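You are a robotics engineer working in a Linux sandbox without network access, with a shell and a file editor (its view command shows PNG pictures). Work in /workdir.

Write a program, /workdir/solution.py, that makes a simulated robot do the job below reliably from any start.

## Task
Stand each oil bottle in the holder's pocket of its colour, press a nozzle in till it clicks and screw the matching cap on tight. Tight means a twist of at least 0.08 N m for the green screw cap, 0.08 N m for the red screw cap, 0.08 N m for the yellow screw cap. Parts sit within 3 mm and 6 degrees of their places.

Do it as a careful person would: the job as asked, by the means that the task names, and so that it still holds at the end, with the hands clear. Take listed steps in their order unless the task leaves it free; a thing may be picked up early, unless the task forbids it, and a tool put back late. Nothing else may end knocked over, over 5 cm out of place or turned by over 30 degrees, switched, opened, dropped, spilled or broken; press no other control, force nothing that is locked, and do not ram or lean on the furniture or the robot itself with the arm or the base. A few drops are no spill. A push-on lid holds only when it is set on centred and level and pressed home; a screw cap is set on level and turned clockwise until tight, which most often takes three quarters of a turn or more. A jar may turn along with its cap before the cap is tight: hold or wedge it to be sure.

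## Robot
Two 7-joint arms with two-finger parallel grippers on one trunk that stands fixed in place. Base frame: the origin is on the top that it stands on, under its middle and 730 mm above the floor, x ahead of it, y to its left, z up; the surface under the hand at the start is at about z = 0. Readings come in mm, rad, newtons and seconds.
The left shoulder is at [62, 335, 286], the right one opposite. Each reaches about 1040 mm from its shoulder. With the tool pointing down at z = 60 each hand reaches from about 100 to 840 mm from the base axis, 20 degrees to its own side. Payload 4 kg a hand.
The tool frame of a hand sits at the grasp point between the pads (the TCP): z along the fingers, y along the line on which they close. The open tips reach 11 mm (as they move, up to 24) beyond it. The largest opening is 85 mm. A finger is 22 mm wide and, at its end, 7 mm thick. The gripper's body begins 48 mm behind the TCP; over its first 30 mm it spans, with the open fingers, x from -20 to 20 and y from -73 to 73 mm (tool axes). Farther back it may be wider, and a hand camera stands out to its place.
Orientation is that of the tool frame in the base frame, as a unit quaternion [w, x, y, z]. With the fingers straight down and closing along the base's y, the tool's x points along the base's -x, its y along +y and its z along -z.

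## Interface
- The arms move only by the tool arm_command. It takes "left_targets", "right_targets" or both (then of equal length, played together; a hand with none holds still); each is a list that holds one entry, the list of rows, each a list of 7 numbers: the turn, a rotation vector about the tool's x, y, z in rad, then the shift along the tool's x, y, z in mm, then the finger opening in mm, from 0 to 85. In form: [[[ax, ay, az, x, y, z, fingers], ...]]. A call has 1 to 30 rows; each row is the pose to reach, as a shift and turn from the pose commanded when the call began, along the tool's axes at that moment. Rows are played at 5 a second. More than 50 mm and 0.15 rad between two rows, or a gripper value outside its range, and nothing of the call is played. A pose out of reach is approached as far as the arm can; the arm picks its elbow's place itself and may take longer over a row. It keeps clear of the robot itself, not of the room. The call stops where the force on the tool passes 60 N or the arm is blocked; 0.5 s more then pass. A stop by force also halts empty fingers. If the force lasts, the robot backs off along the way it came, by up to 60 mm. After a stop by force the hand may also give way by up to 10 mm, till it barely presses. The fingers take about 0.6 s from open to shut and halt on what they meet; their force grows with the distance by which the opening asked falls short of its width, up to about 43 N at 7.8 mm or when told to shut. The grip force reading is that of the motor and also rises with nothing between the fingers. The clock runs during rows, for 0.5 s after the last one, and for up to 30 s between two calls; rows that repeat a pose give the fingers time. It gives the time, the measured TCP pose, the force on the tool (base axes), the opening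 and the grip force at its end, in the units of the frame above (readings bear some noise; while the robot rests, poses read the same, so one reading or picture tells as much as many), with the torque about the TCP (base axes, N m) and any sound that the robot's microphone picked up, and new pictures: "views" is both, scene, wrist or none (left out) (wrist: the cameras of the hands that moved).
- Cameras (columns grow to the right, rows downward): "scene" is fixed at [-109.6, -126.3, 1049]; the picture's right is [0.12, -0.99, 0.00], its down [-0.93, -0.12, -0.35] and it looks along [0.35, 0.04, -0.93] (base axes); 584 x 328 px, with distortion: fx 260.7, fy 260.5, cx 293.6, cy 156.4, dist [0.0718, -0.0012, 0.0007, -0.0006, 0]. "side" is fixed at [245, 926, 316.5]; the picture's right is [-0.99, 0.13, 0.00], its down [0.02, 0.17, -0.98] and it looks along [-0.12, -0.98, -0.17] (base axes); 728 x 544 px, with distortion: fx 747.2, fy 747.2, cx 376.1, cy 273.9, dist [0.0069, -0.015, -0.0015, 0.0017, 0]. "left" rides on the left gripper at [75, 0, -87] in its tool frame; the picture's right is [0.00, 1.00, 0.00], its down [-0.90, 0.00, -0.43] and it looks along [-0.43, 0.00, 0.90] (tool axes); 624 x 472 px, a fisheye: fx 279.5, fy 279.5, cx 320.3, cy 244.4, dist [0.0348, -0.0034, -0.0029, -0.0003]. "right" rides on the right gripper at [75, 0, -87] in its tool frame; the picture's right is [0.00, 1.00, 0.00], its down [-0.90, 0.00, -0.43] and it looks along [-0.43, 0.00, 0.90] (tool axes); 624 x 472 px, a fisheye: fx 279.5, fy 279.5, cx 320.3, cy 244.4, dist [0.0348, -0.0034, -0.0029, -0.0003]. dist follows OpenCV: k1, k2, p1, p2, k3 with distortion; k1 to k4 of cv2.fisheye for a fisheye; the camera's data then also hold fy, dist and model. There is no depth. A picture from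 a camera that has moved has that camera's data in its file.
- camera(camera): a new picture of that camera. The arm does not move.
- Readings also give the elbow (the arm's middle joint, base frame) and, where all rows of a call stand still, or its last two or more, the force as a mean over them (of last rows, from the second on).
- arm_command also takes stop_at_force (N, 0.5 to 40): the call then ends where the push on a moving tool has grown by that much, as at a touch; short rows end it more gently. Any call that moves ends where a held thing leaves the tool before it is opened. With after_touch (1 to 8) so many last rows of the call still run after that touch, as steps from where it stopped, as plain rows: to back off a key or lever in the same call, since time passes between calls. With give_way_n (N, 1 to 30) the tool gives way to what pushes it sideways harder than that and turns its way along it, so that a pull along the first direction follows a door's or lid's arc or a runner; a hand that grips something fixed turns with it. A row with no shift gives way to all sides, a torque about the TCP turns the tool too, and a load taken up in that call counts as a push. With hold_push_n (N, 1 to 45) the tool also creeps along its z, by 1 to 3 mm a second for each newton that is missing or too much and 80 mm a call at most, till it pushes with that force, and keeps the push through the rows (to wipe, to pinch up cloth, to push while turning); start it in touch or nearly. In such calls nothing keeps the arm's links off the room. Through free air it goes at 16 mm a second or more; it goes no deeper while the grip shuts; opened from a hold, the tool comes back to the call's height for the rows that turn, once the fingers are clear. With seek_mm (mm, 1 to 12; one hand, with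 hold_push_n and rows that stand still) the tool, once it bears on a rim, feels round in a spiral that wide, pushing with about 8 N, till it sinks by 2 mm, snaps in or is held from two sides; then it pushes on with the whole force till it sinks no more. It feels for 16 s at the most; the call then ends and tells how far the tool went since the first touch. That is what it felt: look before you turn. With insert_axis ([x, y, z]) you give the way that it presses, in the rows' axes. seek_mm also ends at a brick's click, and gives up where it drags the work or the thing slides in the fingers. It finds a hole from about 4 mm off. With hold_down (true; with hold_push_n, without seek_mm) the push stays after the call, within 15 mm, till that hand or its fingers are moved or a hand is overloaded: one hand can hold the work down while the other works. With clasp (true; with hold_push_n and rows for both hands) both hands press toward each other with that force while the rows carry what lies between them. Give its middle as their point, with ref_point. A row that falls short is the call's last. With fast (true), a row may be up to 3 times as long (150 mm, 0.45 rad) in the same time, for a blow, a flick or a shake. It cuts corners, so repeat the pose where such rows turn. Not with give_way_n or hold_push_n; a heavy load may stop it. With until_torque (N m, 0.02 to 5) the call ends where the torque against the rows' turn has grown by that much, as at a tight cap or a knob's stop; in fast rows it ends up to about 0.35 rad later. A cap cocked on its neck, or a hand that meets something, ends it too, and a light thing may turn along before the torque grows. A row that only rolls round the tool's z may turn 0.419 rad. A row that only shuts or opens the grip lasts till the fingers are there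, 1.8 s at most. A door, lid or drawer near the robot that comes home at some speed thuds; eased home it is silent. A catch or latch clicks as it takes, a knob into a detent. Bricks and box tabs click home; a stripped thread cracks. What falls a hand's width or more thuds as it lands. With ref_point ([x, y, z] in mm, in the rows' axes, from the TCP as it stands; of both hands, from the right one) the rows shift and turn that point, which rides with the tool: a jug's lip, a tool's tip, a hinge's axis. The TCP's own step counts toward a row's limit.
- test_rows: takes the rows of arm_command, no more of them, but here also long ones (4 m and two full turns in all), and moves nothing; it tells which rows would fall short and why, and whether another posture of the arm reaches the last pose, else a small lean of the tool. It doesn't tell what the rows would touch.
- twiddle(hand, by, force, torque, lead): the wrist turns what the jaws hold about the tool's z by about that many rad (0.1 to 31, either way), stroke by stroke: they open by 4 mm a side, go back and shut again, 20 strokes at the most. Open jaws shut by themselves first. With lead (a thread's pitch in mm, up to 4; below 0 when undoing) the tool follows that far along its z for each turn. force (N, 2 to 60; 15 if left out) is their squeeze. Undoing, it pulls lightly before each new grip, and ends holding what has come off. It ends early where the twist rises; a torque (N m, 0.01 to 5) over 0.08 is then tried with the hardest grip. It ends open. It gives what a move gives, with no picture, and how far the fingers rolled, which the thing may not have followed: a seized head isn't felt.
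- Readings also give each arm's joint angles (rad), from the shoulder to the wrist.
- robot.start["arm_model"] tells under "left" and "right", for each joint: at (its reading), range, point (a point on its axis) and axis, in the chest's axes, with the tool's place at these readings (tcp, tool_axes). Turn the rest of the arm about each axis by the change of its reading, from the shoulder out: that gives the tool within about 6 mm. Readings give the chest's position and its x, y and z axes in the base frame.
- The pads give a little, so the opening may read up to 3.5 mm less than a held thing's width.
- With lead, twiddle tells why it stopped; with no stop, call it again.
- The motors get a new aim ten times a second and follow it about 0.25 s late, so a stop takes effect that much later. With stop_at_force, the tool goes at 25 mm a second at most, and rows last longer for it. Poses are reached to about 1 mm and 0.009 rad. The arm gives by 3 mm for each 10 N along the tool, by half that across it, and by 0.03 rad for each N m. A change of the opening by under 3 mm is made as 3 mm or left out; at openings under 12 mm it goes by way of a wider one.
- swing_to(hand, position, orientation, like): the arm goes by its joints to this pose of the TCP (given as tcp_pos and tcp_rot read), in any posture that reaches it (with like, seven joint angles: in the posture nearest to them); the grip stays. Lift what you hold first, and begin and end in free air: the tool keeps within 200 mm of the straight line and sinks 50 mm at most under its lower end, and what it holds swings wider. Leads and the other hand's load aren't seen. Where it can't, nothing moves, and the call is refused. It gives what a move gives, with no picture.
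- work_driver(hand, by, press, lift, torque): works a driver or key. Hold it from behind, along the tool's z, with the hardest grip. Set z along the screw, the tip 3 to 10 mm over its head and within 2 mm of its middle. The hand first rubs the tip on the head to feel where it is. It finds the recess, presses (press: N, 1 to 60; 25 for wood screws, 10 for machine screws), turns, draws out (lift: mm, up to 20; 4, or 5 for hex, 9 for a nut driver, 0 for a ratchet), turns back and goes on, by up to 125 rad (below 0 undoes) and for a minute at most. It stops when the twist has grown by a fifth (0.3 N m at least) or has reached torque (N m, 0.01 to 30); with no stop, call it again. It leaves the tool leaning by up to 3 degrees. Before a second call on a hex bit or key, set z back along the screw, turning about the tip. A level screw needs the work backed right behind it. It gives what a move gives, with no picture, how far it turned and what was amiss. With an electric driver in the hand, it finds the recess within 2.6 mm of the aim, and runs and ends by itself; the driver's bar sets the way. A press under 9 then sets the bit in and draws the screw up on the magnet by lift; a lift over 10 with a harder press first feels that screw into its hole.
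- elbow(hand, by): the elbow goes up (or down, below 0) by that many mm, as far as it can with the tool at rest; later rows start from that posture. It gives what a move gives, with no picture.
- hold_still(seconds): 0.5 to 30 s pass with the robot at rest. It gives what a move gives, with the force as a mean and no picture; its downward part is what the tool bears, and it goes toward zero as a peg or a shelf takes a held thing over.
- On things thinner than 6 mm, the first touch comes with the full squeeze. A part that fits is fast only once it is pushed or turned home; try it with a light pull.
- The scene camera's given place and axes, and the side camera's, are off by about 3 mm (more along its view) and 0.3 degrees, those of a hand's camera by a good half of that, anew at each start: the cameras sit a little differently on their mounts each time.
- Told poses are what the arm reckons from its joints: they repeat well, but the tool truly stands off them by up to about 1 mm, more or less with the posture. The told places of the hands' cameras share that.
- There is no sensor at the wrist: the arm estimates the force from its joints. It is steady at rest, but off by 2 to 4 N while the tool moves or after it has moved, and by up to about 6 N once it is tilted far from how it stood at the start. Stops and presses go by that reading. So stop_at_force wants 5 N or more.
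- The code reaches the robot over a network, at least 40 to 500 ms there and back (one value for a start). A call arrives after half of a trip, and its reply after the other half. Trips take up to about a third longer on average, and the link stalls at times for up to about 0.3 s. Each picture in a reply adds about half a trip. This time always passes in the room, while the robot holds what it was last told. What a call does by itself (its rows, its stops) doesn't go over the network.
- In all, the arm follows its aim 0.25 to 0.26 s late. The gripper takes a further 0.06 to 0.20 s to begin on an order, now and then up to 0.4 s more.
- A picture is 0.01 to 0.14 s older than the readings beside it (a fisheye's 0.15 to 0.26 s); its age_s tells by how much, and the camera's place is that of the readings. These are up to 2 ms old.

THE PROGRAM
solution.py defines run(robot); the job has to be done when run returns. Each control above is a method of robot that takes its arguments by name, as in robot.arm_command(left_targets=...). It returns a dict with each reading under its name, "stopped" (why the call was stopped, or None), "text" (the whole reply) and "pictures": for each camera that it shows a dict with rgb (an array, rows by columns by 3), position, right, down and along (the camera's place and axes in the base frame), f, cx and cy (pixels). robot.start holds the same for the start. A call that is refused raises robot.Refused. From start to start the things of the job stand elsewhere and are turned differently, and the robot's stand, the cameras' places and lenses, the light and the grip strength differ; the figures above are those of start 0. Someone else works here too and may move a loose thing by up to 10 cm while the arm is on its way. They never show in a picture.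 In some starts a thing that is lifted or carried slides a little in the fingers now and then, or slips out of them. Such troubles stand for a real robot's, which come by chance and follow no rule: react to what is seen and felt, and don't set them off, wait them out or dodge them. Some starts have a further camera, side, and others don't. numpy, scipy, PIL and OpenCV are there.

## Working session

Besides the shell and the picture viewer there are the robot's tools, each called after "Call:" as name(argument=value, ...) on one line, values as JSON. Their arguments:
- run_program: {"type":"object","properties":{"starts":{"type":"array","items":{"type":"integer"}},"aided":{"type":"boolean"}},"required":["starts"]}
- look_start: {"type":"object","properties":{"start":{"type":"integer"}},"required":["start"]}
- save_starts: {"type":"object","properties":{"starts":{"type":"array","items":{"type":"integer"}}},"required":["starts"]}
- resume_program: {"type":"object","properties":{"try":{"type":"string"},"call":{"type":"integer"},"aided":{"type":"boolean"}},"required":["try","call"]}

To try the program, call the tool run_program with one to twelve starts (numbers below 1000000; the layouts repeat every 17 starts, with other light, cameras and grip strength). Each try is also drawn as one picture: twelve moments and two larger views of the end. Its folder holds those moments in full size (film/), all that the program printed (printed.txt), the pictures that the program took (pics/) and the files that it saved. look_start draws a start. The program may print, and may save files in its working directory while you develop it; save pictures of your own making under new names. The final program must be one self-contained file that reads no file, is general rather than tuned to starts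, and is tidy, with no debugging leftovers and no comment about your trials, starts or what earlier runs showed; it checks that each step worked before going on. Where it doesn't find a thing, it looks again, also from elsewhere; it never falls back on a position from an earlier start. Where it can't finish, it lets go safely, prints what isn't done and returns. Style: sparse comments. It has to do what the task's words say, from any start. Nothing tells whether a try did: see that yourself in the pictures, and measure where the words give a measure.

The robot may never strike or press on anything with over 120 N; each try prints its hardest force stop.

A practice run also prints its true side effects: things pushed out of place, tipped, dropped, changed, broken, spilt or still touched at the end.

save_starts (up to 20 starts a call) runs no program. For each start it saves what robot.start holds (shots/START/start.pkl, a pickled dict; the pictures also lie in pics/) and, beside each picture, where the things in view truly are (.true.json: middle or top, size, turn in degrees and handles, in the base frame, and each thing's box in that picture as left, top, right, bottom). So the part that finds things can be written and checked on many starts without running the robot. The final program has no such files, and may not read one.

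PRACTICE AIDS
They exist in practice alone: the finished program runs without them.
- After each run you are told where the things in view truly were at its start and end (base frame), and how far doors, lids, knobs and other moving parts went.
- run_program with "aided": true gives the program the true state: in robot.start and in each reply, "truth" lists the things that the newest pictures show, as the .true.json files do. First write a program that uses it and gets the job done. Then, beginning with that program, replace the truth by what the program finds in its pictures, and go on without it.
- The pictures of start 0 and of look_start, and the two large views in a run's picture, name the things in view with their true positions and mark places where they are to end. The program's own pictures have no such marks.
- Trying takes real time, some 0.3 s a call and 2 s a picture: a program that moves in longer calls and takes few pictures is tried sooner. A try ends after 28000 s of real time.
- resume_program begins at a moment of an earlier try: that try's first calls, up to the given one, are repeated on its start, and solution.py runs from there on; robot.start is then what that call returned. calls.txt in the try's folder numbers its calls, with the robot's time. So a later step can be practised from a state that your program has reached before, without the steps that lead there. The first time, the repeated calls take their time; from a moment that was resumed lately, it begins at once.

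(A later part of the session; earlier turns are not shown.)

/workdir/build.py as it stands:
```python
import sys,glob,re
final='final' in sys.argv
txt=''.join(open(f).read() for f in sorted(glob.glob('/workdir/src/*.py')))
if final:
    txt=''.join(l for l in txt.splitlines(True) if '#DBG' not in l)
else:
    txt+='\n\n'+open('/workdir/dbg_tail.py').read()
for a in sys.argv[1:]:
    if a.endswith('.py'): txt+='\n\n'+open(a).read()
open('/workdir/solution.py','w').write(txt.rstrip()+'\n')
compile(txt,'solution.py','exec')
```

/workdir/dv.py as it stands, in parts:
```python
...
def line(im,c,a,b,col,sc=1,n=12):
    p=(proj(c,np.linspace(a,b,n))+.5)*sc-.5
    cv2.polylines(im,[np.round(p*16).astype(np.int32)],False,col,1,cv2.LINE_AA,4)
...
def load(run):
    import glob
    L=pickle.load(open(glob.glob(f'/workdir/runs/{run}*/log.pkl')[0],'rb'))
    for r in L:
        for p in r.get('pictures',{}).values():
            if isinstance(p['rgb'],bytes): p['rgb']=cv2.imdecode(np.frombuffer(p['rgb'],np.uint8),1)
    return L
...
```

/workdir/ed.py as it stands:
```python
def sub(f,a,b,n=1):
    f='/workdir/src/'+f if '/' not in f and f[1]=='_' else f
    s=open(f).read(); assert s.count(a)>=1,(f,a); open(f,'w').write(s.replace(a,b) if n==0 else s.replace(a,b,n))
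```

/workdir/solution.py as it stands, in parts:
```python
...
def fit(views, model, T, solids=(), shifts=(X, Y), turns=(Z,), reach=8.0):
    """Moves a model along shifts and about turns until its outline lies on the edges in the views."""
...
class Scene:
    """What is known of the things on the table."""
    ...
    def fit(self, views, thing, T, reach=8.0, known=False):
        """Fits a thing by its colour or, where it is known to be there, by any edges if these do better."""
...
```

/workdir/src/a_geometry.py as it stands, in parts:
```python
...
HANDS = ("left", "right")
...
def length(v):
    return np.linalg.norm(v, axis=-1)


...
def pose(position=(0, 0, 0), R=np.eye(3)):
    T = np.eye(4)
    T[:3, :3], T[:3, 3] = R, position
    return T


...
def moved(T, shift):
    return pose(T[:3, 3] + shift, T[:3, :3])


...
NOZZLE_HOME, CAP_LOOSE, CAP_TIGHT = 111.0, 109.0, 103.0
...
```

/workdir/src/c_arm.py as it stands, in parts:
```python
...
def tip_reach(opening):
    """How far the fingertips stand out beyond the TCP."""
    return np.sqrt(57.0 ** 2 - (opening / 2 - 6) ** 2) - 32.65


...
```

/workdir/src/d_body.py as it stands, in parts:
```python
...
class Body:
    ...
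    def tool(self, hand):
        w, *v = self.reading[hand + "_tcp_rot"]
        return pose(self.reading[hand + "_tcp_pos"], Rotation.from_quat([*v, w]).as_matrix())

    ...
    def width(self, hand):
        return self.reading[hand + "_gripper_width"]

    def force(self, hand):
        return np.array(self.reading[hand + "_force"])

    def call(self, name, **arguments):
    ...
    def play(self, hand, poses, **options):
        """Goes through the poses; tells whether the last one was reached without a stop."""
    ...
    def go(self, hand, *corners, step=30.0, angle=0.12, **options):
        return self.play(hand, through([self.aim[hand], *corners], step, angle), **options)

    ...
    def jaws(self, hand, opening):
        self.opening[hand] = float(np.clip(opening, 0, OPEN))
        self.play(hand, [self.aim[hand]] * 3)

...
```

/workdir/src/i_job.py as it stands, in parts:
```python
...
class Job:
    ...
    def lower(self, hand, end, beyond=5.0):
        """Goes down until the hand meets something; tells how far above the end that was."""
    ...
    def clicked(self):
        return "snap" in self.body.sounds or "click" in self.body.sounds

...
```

```bash
cd /workdir && python3 - <<'E'
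import pickle
for run,ks,xy in (('020_start59',(176,182,186,189,190,191,202,203,209,212,215,216,217,225,235,243,250,253,254,330),(210,130)),('020_start83',(168,172,176,180,182,193,194,200,206,208,225,232,240,244),(260,-105))):
    L=pickle.load(open(f'runs/{run}/log.pkl','rb'))
    for k in ks:
        h=L[k]['hand']
        print(k,L[k].get(f'{h}_tcp_pos'),round(L[k].get(f'{h}_force',[0,0,0])[2]),[(t['name'][-3:],t['centre'],t['tilt']) for t in L[k].get('truth') or [] if abs(t['centre'][0]-xy[0])<12 and abs(t['centre'][1]-xy[1])<12])
print(L[208]['truth'][0])
E
```

```text
176 [191.9, 126.9, 154.2] 2 [('tle', [210.0, 129.0, 71.0], 1), ('zle', [210.0, 128.0, 143.0], 0)]
182 [191.1, 127.9, 149.3] 7 [('tle', [209.0, 129.0, 67.0], 0), ('zle', [209.0, 129.0, 138.0], 0)]
186 [191.1, 128.5, 147.9] 22 [('tle', [209.0, 129.0, 67.0], 0), ('zle', [209.0, 129.0, 137.0], 1)]
189 [191.0, 128.3, 146.9] 31 [('tle', [209.0, 130.0, 67.0], 0), ('zle', [209.0, 129.0, 136.0], 1)]
190 [190.6, 127.8, 147.5] 4 [('tle', [209.0, 129.0, 67.0], 0), ('zle', [209.0, 129.0, 136.0], 0)]
191 [190.4, 127.7, 147.0] 3 [('tle', [210.0, 129.0, 67.0], 0), ('zle', [210.0, 129.0, 136.0], 0)]
202 [208.8, 128.8, 189.8] 2 [('tle', [210.0, 129.0, 67.0], 0), ('zle', [210.0, 129.0, 136.0], 0)]
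203 [208.8, 129.0, 173.1] 3 [('tle', [210.0, 129.0, 67.0], 0), ('zle', [210.0, 129.0, 136.0], 0)]
209 [209.8, 131.1, 172.1] 22 [('tle', [210.0, 130.0, 67.0], 0), ('zle', [210.0, 131.0, 135.0], 5)]
212 [209.7, 133.4, 171.3] 31 [('tle', [210.0, 130.0, 67.0], 0), ('zle', [210.0, 132.0, 134.0], 10)]
215 [209.3, 133.9, 170.6] 42 [('tle', [210.0, 130.0, 67.0], 0), ('zle', [210.0, 132.0, 134.0], 12)]
216 [209.6, 133.8, 171.3] 3 [('tle', [210.0, 129.0, 67.0], 0), ('zle', [210.0, 132.0, 134.0], 12)]
217 [209.2, 128.9, 200.2] 0 [('tle', [210.0, 130.0, 67.0], 0), ('zle', [210.0, 132.0, 134.0], 12)]
225 [208.8, 128.7, 155.8] 0 [('tle', [210.0, 130.0, 67.0], 0), ('zle', [210.0, 132.0, 134.0], 12)]
235 [208.5, 128.0, 225.1] 1 [('tle', [210.0, 130.0, 67.0], 0), ('zle', [210.0, 132.0, 134.0], 11)]
243 [208.8, 129.4, 171.2] 9 [('tle', [210.0, 130.0, 67.0], 0), ('zle', [210.0, 133.0, 134.0], 12)]
250 [209.8, 131.6, 170.9] 33 [('tle', [211.0, 131.0, 68.0], 1), ('zle', [211.0, 135.0, 134.0], 13)]
253 [210.6, 133.4, 170.6] 45 [('tle', [211.0, 132.0, 68.0], 2), ('zle', [212.0, 137.0, 134.0], 15)]
254 [210.4, 132.9, 171.4] 3 [('tle', [211.0, 131.0, 68.0], 2), ('zle', [212.0, 136.0, 134.0], 15)]
330 [211.1, 133.4, 171.4] 2 [('tle', [211.0, 132.0, 68.0], 2), ('zle', [213.0, 136.0, 134.0], 14)]
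168 [45.5, -168.3, 43.4] -3 [('tle', [260.0, -106.0, 67.0], 0)]
172 [241.4, -109.1, 154.6] -4 [('tle', [259.0, -105.0, 67.0], 0), ('zle', [259.0, -105.0, 138.0], 1)]
176 [241.5, -109.7, 153.5] 12 [('tle', [260.0, -106.0, 67.0], 0), ('zle', [259.0, -106.0, 137.0], 1)]
180 [241.7, -109.7, 151.0] 23 [('tle', [260.0, -106.0, 67.0], 0), ('zle', [259.0, -106.0, 135.0], 1)]
182 [241.9, -109.6, 151.4] -3 [('tle', [259.0, -106.0, 67.0], 0), ('zle', [259.0, -106.0, 135.0], 1)]
193 [259.2, -104.8, 189.5] 1 [('tle', [259.0, -106.0, 67.0], 0), ('zle', [259.0, -106.0, 135.0], 1)]
194 [259.4, -105.8, 172.6] 3 [('tle', [259.0, -106.0, 67.0], 0), ('zle', [259.0, -106.0, 135.0], 1)]
200 [261.1, -108.2, 171.7] 22 [('tle', [259.0, -106.0, 67.0], 0), ('zle', [260.0, -107.0, 135.0], 8)]
206 [261.1, -109.4, 170.6] 42 [('tle', [260.0, -106.0, 67.0], 0), ('zle', [260.0, -108.0, 134.0], 11)]
208 [259.7, -104.8, 200.5] -2 [('tle', [260.0, -106.0, 67.0], 0), ('zle', [260.0, -108.0, 134.0], 11)]
225 [260.6, -104.6, 203.4] 1 [('tle', [260.0, -105.0, 67.0], 0), ('zle', [261.0, -107.0, 134.0], 10)]
232 [261.4, -104.9, 171.6] 3 [('tle', [260.0, -105.0, 67.0], 0), ('zle', [261.0, -107.0, 134.0], 10)]
240 [262.2, -106.7, 170.8] 32 [('tle', [260.0, -106.0, 67.0], 1), ('zle', [261.0, -109.0, 134.0], 11)]
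244 [262.4, -108.3, 170.5] 45 [('tle', [261.0, -106.0, 68.0], 1), ('zle', [262.0, -110.0, 134.0], 14)]
{'name': 'amla oil bottle', 'centre': [260.0, 64.0, 67.0], 'size': [46.0, 28.0, 118.0], 'yaw': 90.0, 'tilt': 0, 'foot_top_z': [8.0, 126.0]}
```

```bash
cd /workdir && grep -nE " (433\.6|460\.0|400\.4|425\.7)" runs/020_start59/calls.txt | head; head -3 runs/020_start59/calls.txt; grep -nE " (400\.4|425\.7)" runs/020_start83/calls.txt
cat > exp_press.py <<'E'
def run(robot):
    job = Job(robot); body = job.body
    np.set_printoptions(suppress=True, precision=1)
    hand = min(HANDS, key=lambda h: body.tool(h)[2, 3])
    xy = body.tool(hand)[:2, 3]
    def tr(tag):
        print(tag, body.tool(hand)[:3, 3], body.force(hand), body.width(hand), body.sounds, [(t['centre'], t['tilt']) for t in body.reading.get('truth') or [] if length(np.subtract(t['centre'][:2], xy)) < 15])
    global dbg_call
    dbg_call = lambda *a: None
    body.call('camera', camera=hand)
    body.jaws(hand, 11); tr('jaws')
    end = pose(np.append(xy, 8 + NOZZLE_HOME + 18 + tip_reach(11)), body.aim[hand][:3, :3])
    body.go(hand, moved(end, 25 * Z))
    print('left', job.lower(hand, end, 7.0)); tr('touch')
    for k in range(18):
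        ok = body.play(hand, [moved(body.aim[hand], -2.2 * Z)] * 3); tr(k)
        if not ok or job.clicked() or body.force(hand)[2] > 52: break
    body.go(hand, moved(end, 30 * Z), step=10); tr('end')
E
python3 build.py exp_press.py
```

```text
213:213 433.6 s arm_command
232:232 460.0 s arm_command
1 0.9 s test_rows
2 2.4 s arm_command
3 2.7 s test_rows
203:203 400.4 s arm_command
222:222 425.7 s arm_command
```

Call:
resume_program(try="020_start59", call=213, aided=true)

```text
start 59: the program ran to its end; ended at 454 s after 14 calls; force stops 0; side effects: none; picture: runs/021_start59/film.png
truly, at the start (base frame, mm): amla oil bottle middle [314.0, 273.0, 59.0], turned -138.0 degrees; hibiscus oil bottle middle [172.0, 328.0, 59.0], turned -151.0 degrees; sesame oil bottle middle [127.0, 188.0, 59.0], turned -80.0 degrees; white nozzle middle [61.0, 68.0, 9.0], turned 59.0 degrees; green screw cap middle [114.0, 107.0, 14.0], turned 67.0 degrees; white nozzle middle [303.0, 188.0, 9.0], turned 76.0 degrees; red screw cap middle [196.0, -71.0, 14.0], turned 154.0 degrees; white nozzle middle [59.0, -182.0, 9.0], turned -156.0 degrees; yellow screw cap middle [308.0, 37.0, 14.0], turned -99.0 degrees; leaflet middle [487.0, 131.0, 133.0], turned -86.0 degrees; nozzle stand middle [255.0, -135.0, 7.0], turned -90.0 degrees
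truly, at the end (base frame, mm): amla oil bottle middle [210.0, 216.0, 67.0], turned -90.0 degrees; hibiscus oil bottle middle [210.0, 130.0, 67.0], turned 90.0 degrees; sesame oil bottle middle [210.0, 46.0, 67.0], turned -90.0 degrees; white nozzle middle [210.0, 130.0, 132.0], turned -151.0 degrees; green screw cap middle [114.0, 107.0, 14.0], turned 67.0 degrees; white nozzle middle [303.0, 188.0, 9.0], turned 77.0 degrees; red screw cap middle [196.0, -71.0, 14.0], turned 154.0 degrees; white nozzle middle [210.0, 216.0, 132.0], turned -163.0 degrees; yellow screw cap middle [308.0, 37.0, 14.0], turned -99.0 degrees; leaflet middle [487.0, 131.0, 133.0], turned -86.0 degrees; nozzle stand middle [255.0, -135.0, 7.0], turned -90.0 degrees
jaws [209.  128.9 225.1] [-0.8 -1.5  1.2] 11.3  [([210.0, 129.0, 67.0], 0), ([210.0, 129.0, 136.0], 0)]
  # lower 3.1
left 3.0521930246434863
touch [209.1 129.1 164.4] [-2.1 -0.6  1.9] 11.3  [([210.0, 129.0, 67.0], 0), ([210.0, 129.0, 136.0], 0)]
0 [209.1 129.3 164.3] [-2.6 -1.2  4.7] 11.3  [([210.0, 130.0, 67.0], 0), ([210.0, 130.0, 136.0], 0)]
1 [209.1 129.2 164.2] [-2.6 -1.9  7.5] 11.3  [([210.0, 130.0, 67.0], 0), ([210.0, 130.0, 136.0], 0)]
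2 [209.1 129.9 164.1] [-3.8 -2.9 11.6] 11.3  [([210.0, 130.0, 67.0], 0), ([210.0, 130.0, 136.0], 1)]
3 [209.1 129.8 164. ] [-4.4 -3.3 14.8] 11.3  [([210.0, 130.0, 67.0], 0), ([210.0, 130.0, 136.0], 1)]
4 [209.4 130.4 164. ] [-4.9 -4.  20.4] 11.3  [([210.0, 130.0, 67.0], 0), ([210.0, 131.0, 136.0], 1)]
5 [209.5 130.8 164.1] [-4.  -4.4 23.9] 11.3  [([210.0, 130.0, 67.0], 1), ([210.0, 131.0, 136.0], 1)]
6 [209.5 131.  164.1] [-4.1 -5.3 27.6] 11.6  [([210.0, 130.0, 67.0], 1), ([210.0, 131.0, 136.0], 1)]
7 [209.8 131.5 164. ] [-4.5 -5.8 31.6] 11.6  [([210.0, 131.0, 67.0], 1), ([211.0, 132.0, 136.0], 2)]
8 [209.7 131.  160.1] [-4.  -6.7 29.7] 11.6 snap [([210.0, 131.0, 67.0], 1), ([210.0, 132.0, 132.0], 1)]
end [209.1 128.1 191.5] [-0.8 -1.5  0.2] 11.3 snap [([210.0, 130.0, 67.0], 0), ([210.0, 130.0, 132.0], 0)]
```

Call:
resume_program(try="020_start83", call=222, aided=true)

```text
start 83: the program ran to its end; ended at 442 s after 12 calls; force stops 0; side effects: none; picture: runs/022_start83/film.png
truly, at the start (base frame, mm): amla oil bottle middle [157.0, 228.0, 59.0], turned 140.0 degrees; hibiscus oil bottle middle [257.0, 315.0, 59.0], turned -47.0 degrees; sesame oil bottle middle [104.0, 49.0, 59.0], turned -113.0 degrees; white nozzle middle [140.0, -24.0, 9.0], turned 170.0 degrees; green screw cap middle [316.0, -96.0, 14.0], turned 66.0 degrees; white nozzle middle [61.0, -172.0, 9.0], turned 81.0 degrees; red screw cap middle [184.0, -199.0, 14.0], turned 106.0 degrees; white nozzle middle [127.0, -140.0, 9.0], turned 118.0 degrees; yellow screw cap middle [245.0, -216.0, 14.0], turned -5.0 degrees; leaflet middle [497.0, 2.0, 133.0], turned -93.0 degrees; nozzle stand middle [305.0, -285.0, 7.0], turned -90.0 degrees; spare carton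 middle [350.0, -600.0, 100.0], turned -83.0 degrees
truly, at the end (base frame, mm): amla oil bottle middle [260.0, 64.0, 67.0], turned 90.0 degrees; hibiscus oil bottle middle [259.0, -20.0, 67.0], turned -90.0 degrees; sesame oil bottle middle [260.0, -106.0, 67.0], turned -91.0 degrees; white nozzle middle [260.0, 64.0, 132.0], turned -54.0 degrees; green screw cap middle [316.0, 183.0, 14.0], turned 163.0 degrees; white nozzle middle [260.0, -107.0, 132.0], turned -155.0 degrees; red screw cap middle [184.0, -199.0, 14.0], turned 106.0 degrees; white nozzle middle [259.0, -20.0, 132.0], turned -149.0 degrees; yellow screw cap middle [245.0, -216.0, 14.0], turned -5.0 degrees; nozzle stand middle [305.0, -285.0, 7.0], turned -90.0 degrees; leaflet middle [497.0, 2.0, 133.0], turned -93.0 degrees; spare carton middle [350.0, -600.0, 100.0], turned -83.0 degrees
jaws [ 259.6 -105.   199.8] [-1.5 -0.7 -1.5] 10.8  [([260.0, -106.0, 67.0], 0), ([260.0, -108.0, 134.0], 11)]
  # lower 2.2
left 2.1521930246434806
touch [ 259.7 -105.2  163.5] [-1.3 -0.2  2. ] 10.8  [([260.0, -106.0, 67.0], 0), ([260.0, -108.0, 134.0], 11)]
0 [ 259.7 -105.3  163.3] [-1.6  0.1  4.5] 10.8  [([260.0, -106.0, 67.0], 0), ([260.0, -108.0, 134.0], 11)]
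1 [ 259.6 -105.2  163.1] [-1.7  0.3  8.1] 10.8  [([260.0, -106.0, 67.0], 0), ([260.0, -108.0, 134.0], 11)]
2 [ 260.  -105.6  163.1] [-2.   2.5 12.3] 10.8  [([260.0, -106.0, 67.0], 0), ([261.0, -108.0, 134.0], 11)]
3 [ 260.1 -105.4  163. ] [-2.1  2.9 15.7] 10.8  [([260.0, -106.0, 67.0], 0), ([261.0, -108.0, 134.0], 10)]
4 [ 259.9 -105.4  162.9] [-2.   4.1 19.4] 10.8  [([260.0, -106.0, 67.0], 0), ([261.0, -108.0, 134.0], 10)]
5 [ 260.2 -105.3  162.8] [-2.9  5.  23.2] 11.2  [([260.0, -106.0, 67.0], 0), ([261.0, -108.0, 134.0], 10)]
6 [ 259.9 -104.9  161.1] [-3.5  7.1 25.8] 11.2 snap [([260.0, -106.0, 67.0], 0), ([261.0, -107.0, 133.0], 7)]
end [ 259.7 -104.7  191.4] [-0.5 -0.3 -0.3] 10.8 snap [([260.0, -106.0, 67.0], 0), ([260.0, -107.0, 132.0], 6)]
```

```bash
cd /workdir && cat > t_square.py <<'E'
import pickle,glob,sys
for f in sorted(glob.glob(f'runs/{sys.argv[1]}*/log.pkl')):
    L=pickle.load(open(f,'rb')); last={}
    for r in L:
        for t in r.get('truth') or []:
            if t['centre'][2]>60 and any(k in t['name'] for k in('nozzle','cap','bottle')) and 'stand' not in t['name'] and r.get('truth') is not None:
                last[t['name'][-3:],round(t['centre'][0]/42.5),round(t['centre'][1]/42.5),t['centre'][2] in(67,130,132,133)]=t['tilt']
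    print(f[5:16],{k:[v for kk,v in last.items() if kk[0]==k and kk[3]] for k in('tle','zle','cap')})
E
python3 t_square.py 020; python3 t_square.py 018 | cut -c1-120
cat > replay.py <<'E'
# usage: replay.py run [hook.py] - runs the run's own solution.py against its logged replies
import sys,glob,re,os,numpy as np,dv
run=glob.glob(f'/workdir/runs/{sys.argv[1]}*')[0]; L=dv.load(sys.argv[1])
G={'__name__':'sol'}; exec(compile(open(run+'/solution.py').read(),'sol','exec'),G)
calls=[l.split()[3] for l in open(run+'/calls.txt')]
bad={}; n=0
for l in open(run+'/out.txt'):
    m=re.match(r'  \.\[(\d+)\]',l)
    if m: n=int(m[1])
    if l.startswith('  # test_rows'): bad[n]=bad.get(n,0)+1
class R:
    class Refused(Exception): pass
    start=dict(L[0]); k=0; last=0
    def __getattr__(s,name):
        def f(**a):
            if name=='test_rows':
                if bad.get(R.last,0): bad[R.last]-=1; return {'text':'no'}
                return {'text':'every row is in reach'}
            if R.k+1>=len(L) or R.k>=STOP: os._exit(0)
            if L[R.k+1]['call']!=name:
                if name=='swing_to': raise R.Refused('replay')
                print('DIVERGED',R.k,name,flush=True); os._exit(1)
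            R.k+=1; r=dict(L[R.k]); r['text']='out of reach' if any('out of reach' in k for k in r) and False else ''
            if r['hand'] and name!='camera': R.last=R.k
            return r
        return f
STOP=10**9
G['dbg_call']=lambda *a:None; G['dbg']=lambda *a:None; G['dbg_slide']=lambda *a:None; G['dbg_end']=lambda j:None; G['dbg_begin']=lambda j:G.__setitem__('JOB',j)
G['R']=R; G['L']=L; np.set_printoptions(suppress=True,precision=1,linewidth=200)
if len(sys.argv)>2: exec(open(sys.argv[2]).read(),G); STOP=G.get('STOP',STOP)
G['run'](R())
E
cat > h1.py <<'E'
STOP=420
_s=Scene.shift
def sh(self,thing,T):
    if thing.kind=='bottle' and thing.colour=='yellow' and thing.seat: print(R.k,T[:3,3],len(thing.views),[ (v.eye.round().tolist(),round(self.fit([v],thing,T,1).score,2)) for v in thing.views][:3],flush=True)
    _s(self,thing,T)
Scene.shift=sh
E
python3 replay.py 020_start83 h1.py 2>&1 | sed 's/np.float64//g' | cut -c1-200 | tail -22
```

```text
020_start58 {'tle': [0, 0, 0], 'zle': [1, 1, 1], 'cap': [0, 0, 0]}
020_start59 {'tle': [0, 0, 0], 'zle': [0, 7, 0], 'cap': [0, 0, 0]}
020_start80 {'tle': [0, 0, 0], 'zle': [0, 0, 4], 'cap': [0, 0, 0]}
020_start81 {'tle': [0, 0, 0], 'zle': [1, 0, 1], 'cap': [0, 0, 0]}
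020_start82 {'tle': [0, 0, 0], 'zle': [0, 0, 6], 'cap': [0, 0, 0]}
020_start83 {'tle': [0, 0, 0], 'zle': [1, 1, 10, 2], 'cap': [0, 0]}
020_start84 {'tle': [0, 0, 0], 'zle': [0, 2, 1], 'cap': [0, 0, 0]}
020_start86 {'tle': [0, 0, 0], 'zle': [0, 0, 0], 'cap': [0, 0, 0]}
020_start87 {'tle': [0, 0, 0], 'zle': [0, 0, 1], 'cap': [0, 0, 0]}
020_start88 {'tle': [], 'zle': [], 'cap': []}
020_start89 {'tle': [0, 0, 0], 'zle': [0, 0, 0], 'cap': [0, 0, 0]}
018_start41 {'tle': [0, 0, 0], 'zle': [2, 1, 1], 'cap': [0, 0, 0]}
018_start59 {'tle': [0, 0, 0, 0], 'zle': [2, 0, 1], 'cap': [0, 0, 0]}
018_start60 {'tle': [0, 0, 0], 'zle': [1, 0, 0], 'cap': [0, 0, 90, 0]}
018_start61 {'tle': [0, 0, 0, 0], 'zle': [1, 0, 1], 'cap': [0, 0, 0]}
018_start62 {'tle': [0, 0, 0], 'zle': [0, 0, 1], 'cap': [0, 0, 0]}
018_start63 {'tle': [], 'zle': [], 'cap': []}
018_start64 {'tle': [0, 0, 0], 'zle': [0, 5, 1], 'cap': [0, 0, 0]}
018_start65 {'tle': [0, 0, 0], 'zle': [1, 0, 1], 'cap': [0, 0, 0]}
018_start66 {'tle': [0, 0, 0], 'zle': [0, 1, 0], 'cap': [90, 90, 0, 0, 0]}
018_start67 {'tle': [0, 0, 0], 'zle': [0, 6, 0], 'cap': [90, 0, 0, 0]}
018_start68 {'tle': [0, 0, 0], 'zle': [0, 3, 0], 'cap': [0, 0, 0]}
104 [ 259.  -105.6    8. ] 1 [([259.0, -1.0, 238.0], (0.71))]
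109 [ 258.9 -105.9    8. ] 2 [([259.0, -1.0, 238.0], (0.71)), ([172.0, 148.0, 206.0], (0.6))]
135 [ 259.  -104.9    8. ] 3 [([259.0, -1.0, 238.0], (0.71)), ([139.0, -160.0, 324.0], (0.81)), ([172.0, 148.0, 206.0], (0.6))]
138 [ 259.3 -104.9    8. ] 4 [([259.0, -1.0, 238.0], (0.71)), ([138.0, -161.0, 189.0], (0.84)), ([139.0, -160.0, 324.0], (0.81))]
DIVERGED 148 hold_still
```

```bash
cd /workdir && sed -n '140,156p' runs/020_start83/out.txt | cut -c1-200; sed -i 's/if not ok or job.clicked() or body.force(hand)\[2\] > 52: break/if not ok or body.force(hand)[2] > 52: break/' exp_press.py; python3 build.py exp_press.py; grep -n -A8 "push 3.5 True" runs/020_start82/out.txt | cut -c1-120 | head -3;  grep -B1 "push 3.5 True" runs/020_start82/out.txt | cut -c1-100
```

```text
  # hand white nozzle - TRUE [ 0.5 -0.4 -0.8] tilt 1 (expected 0)
  .[144] t322.0 arm_command left {'stop_at_force': 6} p[243.2, -29.5, 154.5] tilt60 F[0.4, 2.1, -2.9] w18.0/18.4 stopped in row 7 (left hand): the force on the tool changed by as much 
  # lower 4.8
  .[145] t323.6 arm_command left  p[242.3, -29.7, 154.6] tilt60 F[0.4, 1.9, -3.1] w18.0/40.7  
  .[146] t324.9 arm_command left  p[242.8, -29.7, 154.5] tilt60 F[0.6, 1.8, 1.3] w18.0/40.6  
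  .[147] t326.2 arm_command left  p[243.3, -29.6, 154.3] tilt60 F[0.1, 2.0, 6.0] w18.0/40.9  
  .[148] t327.6 arm_command left  p[243.3, -29.7, 154.1] tilt61 F[0.2, 2.7, 10.9] w18.0/41.0  
  .[149] t328.9 arm_command left  p[243.3, -29.6, 153.9] tilt61 F[-0.3, 3.1, 15.2] w18.0/41.1  
  .[150] t330.2 arm_command left  p[243.6, -29.4, 152.2] tilt61 F[0.0, 3.8, 16.7] w18.0/40.6  
  .[151] t331.6 arm_command left  p[243.5, -29.4, 151.9] tilt61 F[-0.7, 3.4, 20.4] w18.0/40.1  
  .[152] t332.9 arm_command left  p[243.6, -29.4, 148.1] tilt61 F[0.5, 3.7, 17.3] w18.0/41.4  {'heard': 'snap'}
  .[153] t333.8 arm_command left  p[243.0, -29.4, 148.3] tilt60 F[2.4, 2.6, -2.3] w18.0/40.4  
  # push 6.5 True
  .[154] t335.3 arm_command left  p[243.0, -29.4, 148.3] tilt60 F[1.9, 2.5, -2.8] w30.5/0.1  
  .[155] t336.9 arm_command left  p[201.7, -54.4, 176.6] tilt60 F[0.5, 1.2, -2.7] w30.5/0.0  
  # ===== white nozzle left to yellow bottle tilts 30 60
  .[158] t341.1 arm_command left  p[202.3, -53.9, 225.5] tilt60 F[1.4, 2.5, -2.5] w30.5/0.1  
257:  # push 3.5 True
258-  .[253] t489.7 arm_command right  p[211.2, -53.9, 200.0] tilt0 F[2.3, 2.9, -2.5] w0.0/35.8  
259-  .[254] t491.7 arm_command right  p[211.3, -53.8, 199.6] tilt0 F[2.2, 2.7, -2.5] w85.0/0.0  
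  .[252] t488.3 arm_command right  p[212.0, -51.8, 169.8] tilt0 F[-0.5, 1.2, 1.8] w0.0/35.9  
  # push 3.5 True
```

Call:
resume_program(try="020_start83", call=222, aided=true)

```text
start 83: the program ran to its end; ended at 453 s after 20 calls; force stops 0; side effects: none; picture: runs/023_start83/film.png
truly, at the start (base frame, mm): amla oil bottle middle [157.0, 228.0, 59.0], turned 140.0 degrees; hibiscus oil bottle middle [257.0, 315.0, 59.0], turned -47.0 degrees; sesame oil bottle middle [104.0, 49.0, 59.0], turned -113.0 degrees; white nozzle middle [140.0, -24.0, 9.0], turned 170.0 degrees; green screw cap middle [316.0, -96.0, 14.0], turned 66.0 degrees; white nozzle middle [61.0, -172.0, 9.0], turned 81.0 degrees; red screw cap middle [184.0, -199.0, 14.0], turned 106.0 degrees; white nozzle middle [127.0, -140.0, 9.0], turned 118.0 degrees; yellow screw cap middle [245.0, -216.0, 14.0], turned -5.0 degrees; leaflet middle [497.0, 2.0, 133.0], turned -93.0 degrees; nozzle stand middle [305.0, -285.0, 7.0], turned -90.0 degrees; spare carton middle [350.0, -600.0, 100.0], turned -83.0 degrees
truly, at the end (base frame, mm): amla oil bottle middle [260.0, 64.0, 67.0], turned 90.0 degrees; hibiscus oil bottle middle [259.0, -20.0, 67.0], turned -90.0 degrees; sesame oil bottle middle [260.0, -105.0, 67.0], turned -91.0 degrees; white nozzle middle [260.0, 64.0, 132.0], turned -54.0 degrees; green screw cap middle [316.0, 183.0, 14.0], turned 163.0 degrees; white nozzle middle [260.0, -105.0, 132.0], turned -155.0 degrees; red screw cap middle [184.0, -199.0, 14.0], turned 106.0 degrees; white nozzle middle [259.0, -20.0, 132.0], turned -149.0 degrees; yellow screw cap middle [245.0, -216.0, 14.0], turned -5.0 degrees; nozzle stand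 middle [305.0, -285.0, 7.0], turned -90.0 degrees; leaflet middle [497.0, 2.0, 133.0], turned -93.0 degrees; spare carton middle [350.0, -600.0, 100.0], turned -83.0 degrees
jaws [ 259.6 -105.   199.9] [-1.5 -0.7 -1.5] 10.8  [([260.0, -106.0, 67.0], 0), ([260.0, -108.0, 134.0], 11)]
  # lower 2.2
left 2.1521930246434806
touch [ 259.6 -105.2  163.5] [-0.6  1.   1.6] 10.8  [([260.0, -106.0, 67.0], 0), ([261.0, -108.0, 134.0], 11)]
0 [ 259.7 -105.3  163.4] [-0.7  1.5  4.4] 10.8  [([260.0, -106.0, 67.0], 0), ([261.0, -108.0, 134.0], 11)]
1 [ 259.9 -105.3  163.2] [-1.3  2.7  8.9] 10.8  [([260.0, -106.0, 67.0], 0), ([261.0, -108.0, 134.0], 11)]
2 [ 260.1 -105.1  163.1] [-1.4  2.8 12.2] 10.8  [([260.0, -106.0, 67.0], 0), ([261.0, -108.0, 134.0], 11)]
3 [ 260.  -105.4  163.1] [-1.5  5.1 16.2] 10.8  [([260.0, -106.0, 67.0], 0), ([261.0, -108.0, 134.0], 11)]
4 [ 260.1 -105.4  163. ] [-2.   5.3 21.4] 11.2  [([260.0, -106.0, 67.0], 0), ([261.0, -108.0, 134.0], 11)]
5 [ 260.4 -105.4  163.2] [-2.3  6.6 25.2] 11.2  [([260.0, -106.0, 67.0], 1), ([262.0, -108.0, 134.0], 11)]
6 [ 260.5 -105.6  163.1] [-2.7  7.8 28.4] 11.2  [([260.0, -106.0, 67.0], 1), ([262.0, -108.0, 134.0], 10)]
7 [ 259.9 -104.7  160.4] [-3.   9.8 28.7] 11.5 snap [([261.0, -106.0, 67.0], 1), ([261.0, -108.0, 132.0], 3)]
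8 [ 260.3 -105.   160.2] [-4.1 10.3 33.1] 11.2 snap [([261.0, -107.0, 68.0], 2), ([262.0, -108.0, 132.0], 2)]
9 [ 260.5 -105.6  160.3] [-3.3  9.7 36.3] 11.5 snap [([261.0, -107.0, 68.0], 2), ([262.0, -109.0, 132.0], 2)]
10 [ 260.5 -106.   160.4] [-3.5 10.7 39.6] 11.5 snap [([261.0, -107.0, 68.0], 2), ([262.0, -109.0, 132.0], 2)]
11 [ 260.5 -106.3  160.4] [-3.6 10.3 43. ] 11.5 snap [([261.0, -107.0, 68.0], 3), ([262.0, -110.0, 132.0], 3)]
12 [ 260.6 -106.6  160.4] [-4.1 11.2 46.6] 11.5 snap [([261.0, -107.0, 68.0], 3), ([262.0, -110.0, 132.0], 3)]
13 [ 260.7 -106.7  160.4] [-4.8 12.7 52. ] 12.0 snap [([261.0, -107.0, 68.0], 3), ([262.0, -110.0, 132.0], 3)]
14 [ 261.3 -107.3  160.6] [-4.5 12.5 53.6] 10.5 snap [([261.0, -107.0, 68.0], 3), ([262.0, -111.0, 132.0], 3)]
end [ 259.7 -104.3  179.3] [-1.3  2.9  1.9] 13.5 snap [([260.0, -105.0, 67.0], 0), ([260.0, -105.0, 132.0], 0)]
```

```bash
cd /workdir && python3 - <<'E'
from ed import sub
sub('/workdir/replay.py',"bad={}; n=0","bad={}; n=0; line={}")
sub('/workdir/replay.py',"    if m: n=int(m[1])\n","    if m: n=int(m[1]); line[n]=l\n")
sub('/workdir/replay.py',"r['text']='out of reach' if any('out of reach' in k for k in r) and False else ''","r['text']='out of reach' if 'out of reach' in line.get(R.k,'') else ''; r['heard']=r.get('heard','') if 'heard' in line.get(R.k,'') else ''")
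E
python3 replay.py 020_start83 h1.py 2>&1 | sed 's/np.float64//g' | cut -c1-200 | tail -22
```

```text
104 [ 259.  -105.6    8. ] 1 [([259.0, -1.0, 238.0], (0.71))]
109 [ 258.9 -105.9    8. ] 2 [([259.0, -1.0, 238.0], (0.71)), ([172.0, 148.0, 206.0], (0.6))]
135 [ 259.  -104.9    8. ] 3 [([259.0, -1.0, 238.0], (0.71)), ([139.0, -160.0, 324.0], (0.81)), ([172.0, 148.0, 206.0], (0.6))]
138 [ 259.3 -104.9    8. ] 4 [([259.0, -1.0, 238.0], (0.71)), ([138.0, -161.0, 189.0], (0.84)), ([139.0, -160.0, 324.0], (0.81))]
185 [ 259.4 -105.6    8. ] 3 [([84.0, -145.0, 159.0], (0.83)), ([138.0, -161.0, 189.0], (0.84)), ([259.0, -1.0, 238.0], (0.82))]
191 [ 259.7 -105.3    8. ] 4 [([84.0, -145.0, 159.0], (0.83)), ([138.0, -161.0, 189.0], (0.84)), ([259.0, -1.0, 238.0], (0.81))]
the nozzle on the yellow bottle did not click; trying again
212 [ 260.8 -104.6    8. ] 1 [([297.0, -170.0, 314.0], (0.88))]
229 [ 261.1 -104.5    8. ] 2 [([297.0, -170.0, 314.0], (0.86)), ([298.0, -169.0, 314.0], (0.88))]
the nozzle on the yellow bottle did not click; trying again
250 [ 261.2 -103.8    8. ] 1 [([298.0, -169.0, 313.0], (0.92))]
267 [ 261.1 -103.6    8. ] 2 [([298.0, -169.0, 313.0], (0.9)), ([298.0, -168.0, 314.0], (0.9))]
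the nozzle on the yellow bottle did not click; trying again
288 [ 261.5 -103.7    8. ] 1 [([298.0, -168.0, 314.0], (0.85))]
305 [ 261.5 -103.7    8. ] 2 [([299.0, -168.0, 314.0], (0.9)), ([298.0, -168.0, 314.0], (0.85))]
339 [ 259.  -102.3    8. ] 1 [([340.0, 211.0, 92.0], (0.46))]
344 [ 255.  -121.4    8. ] 2 [([340.0, 211.0, 92.0], (0.5)), ([296.0, -2.0, 314.0], (0.23))]
```

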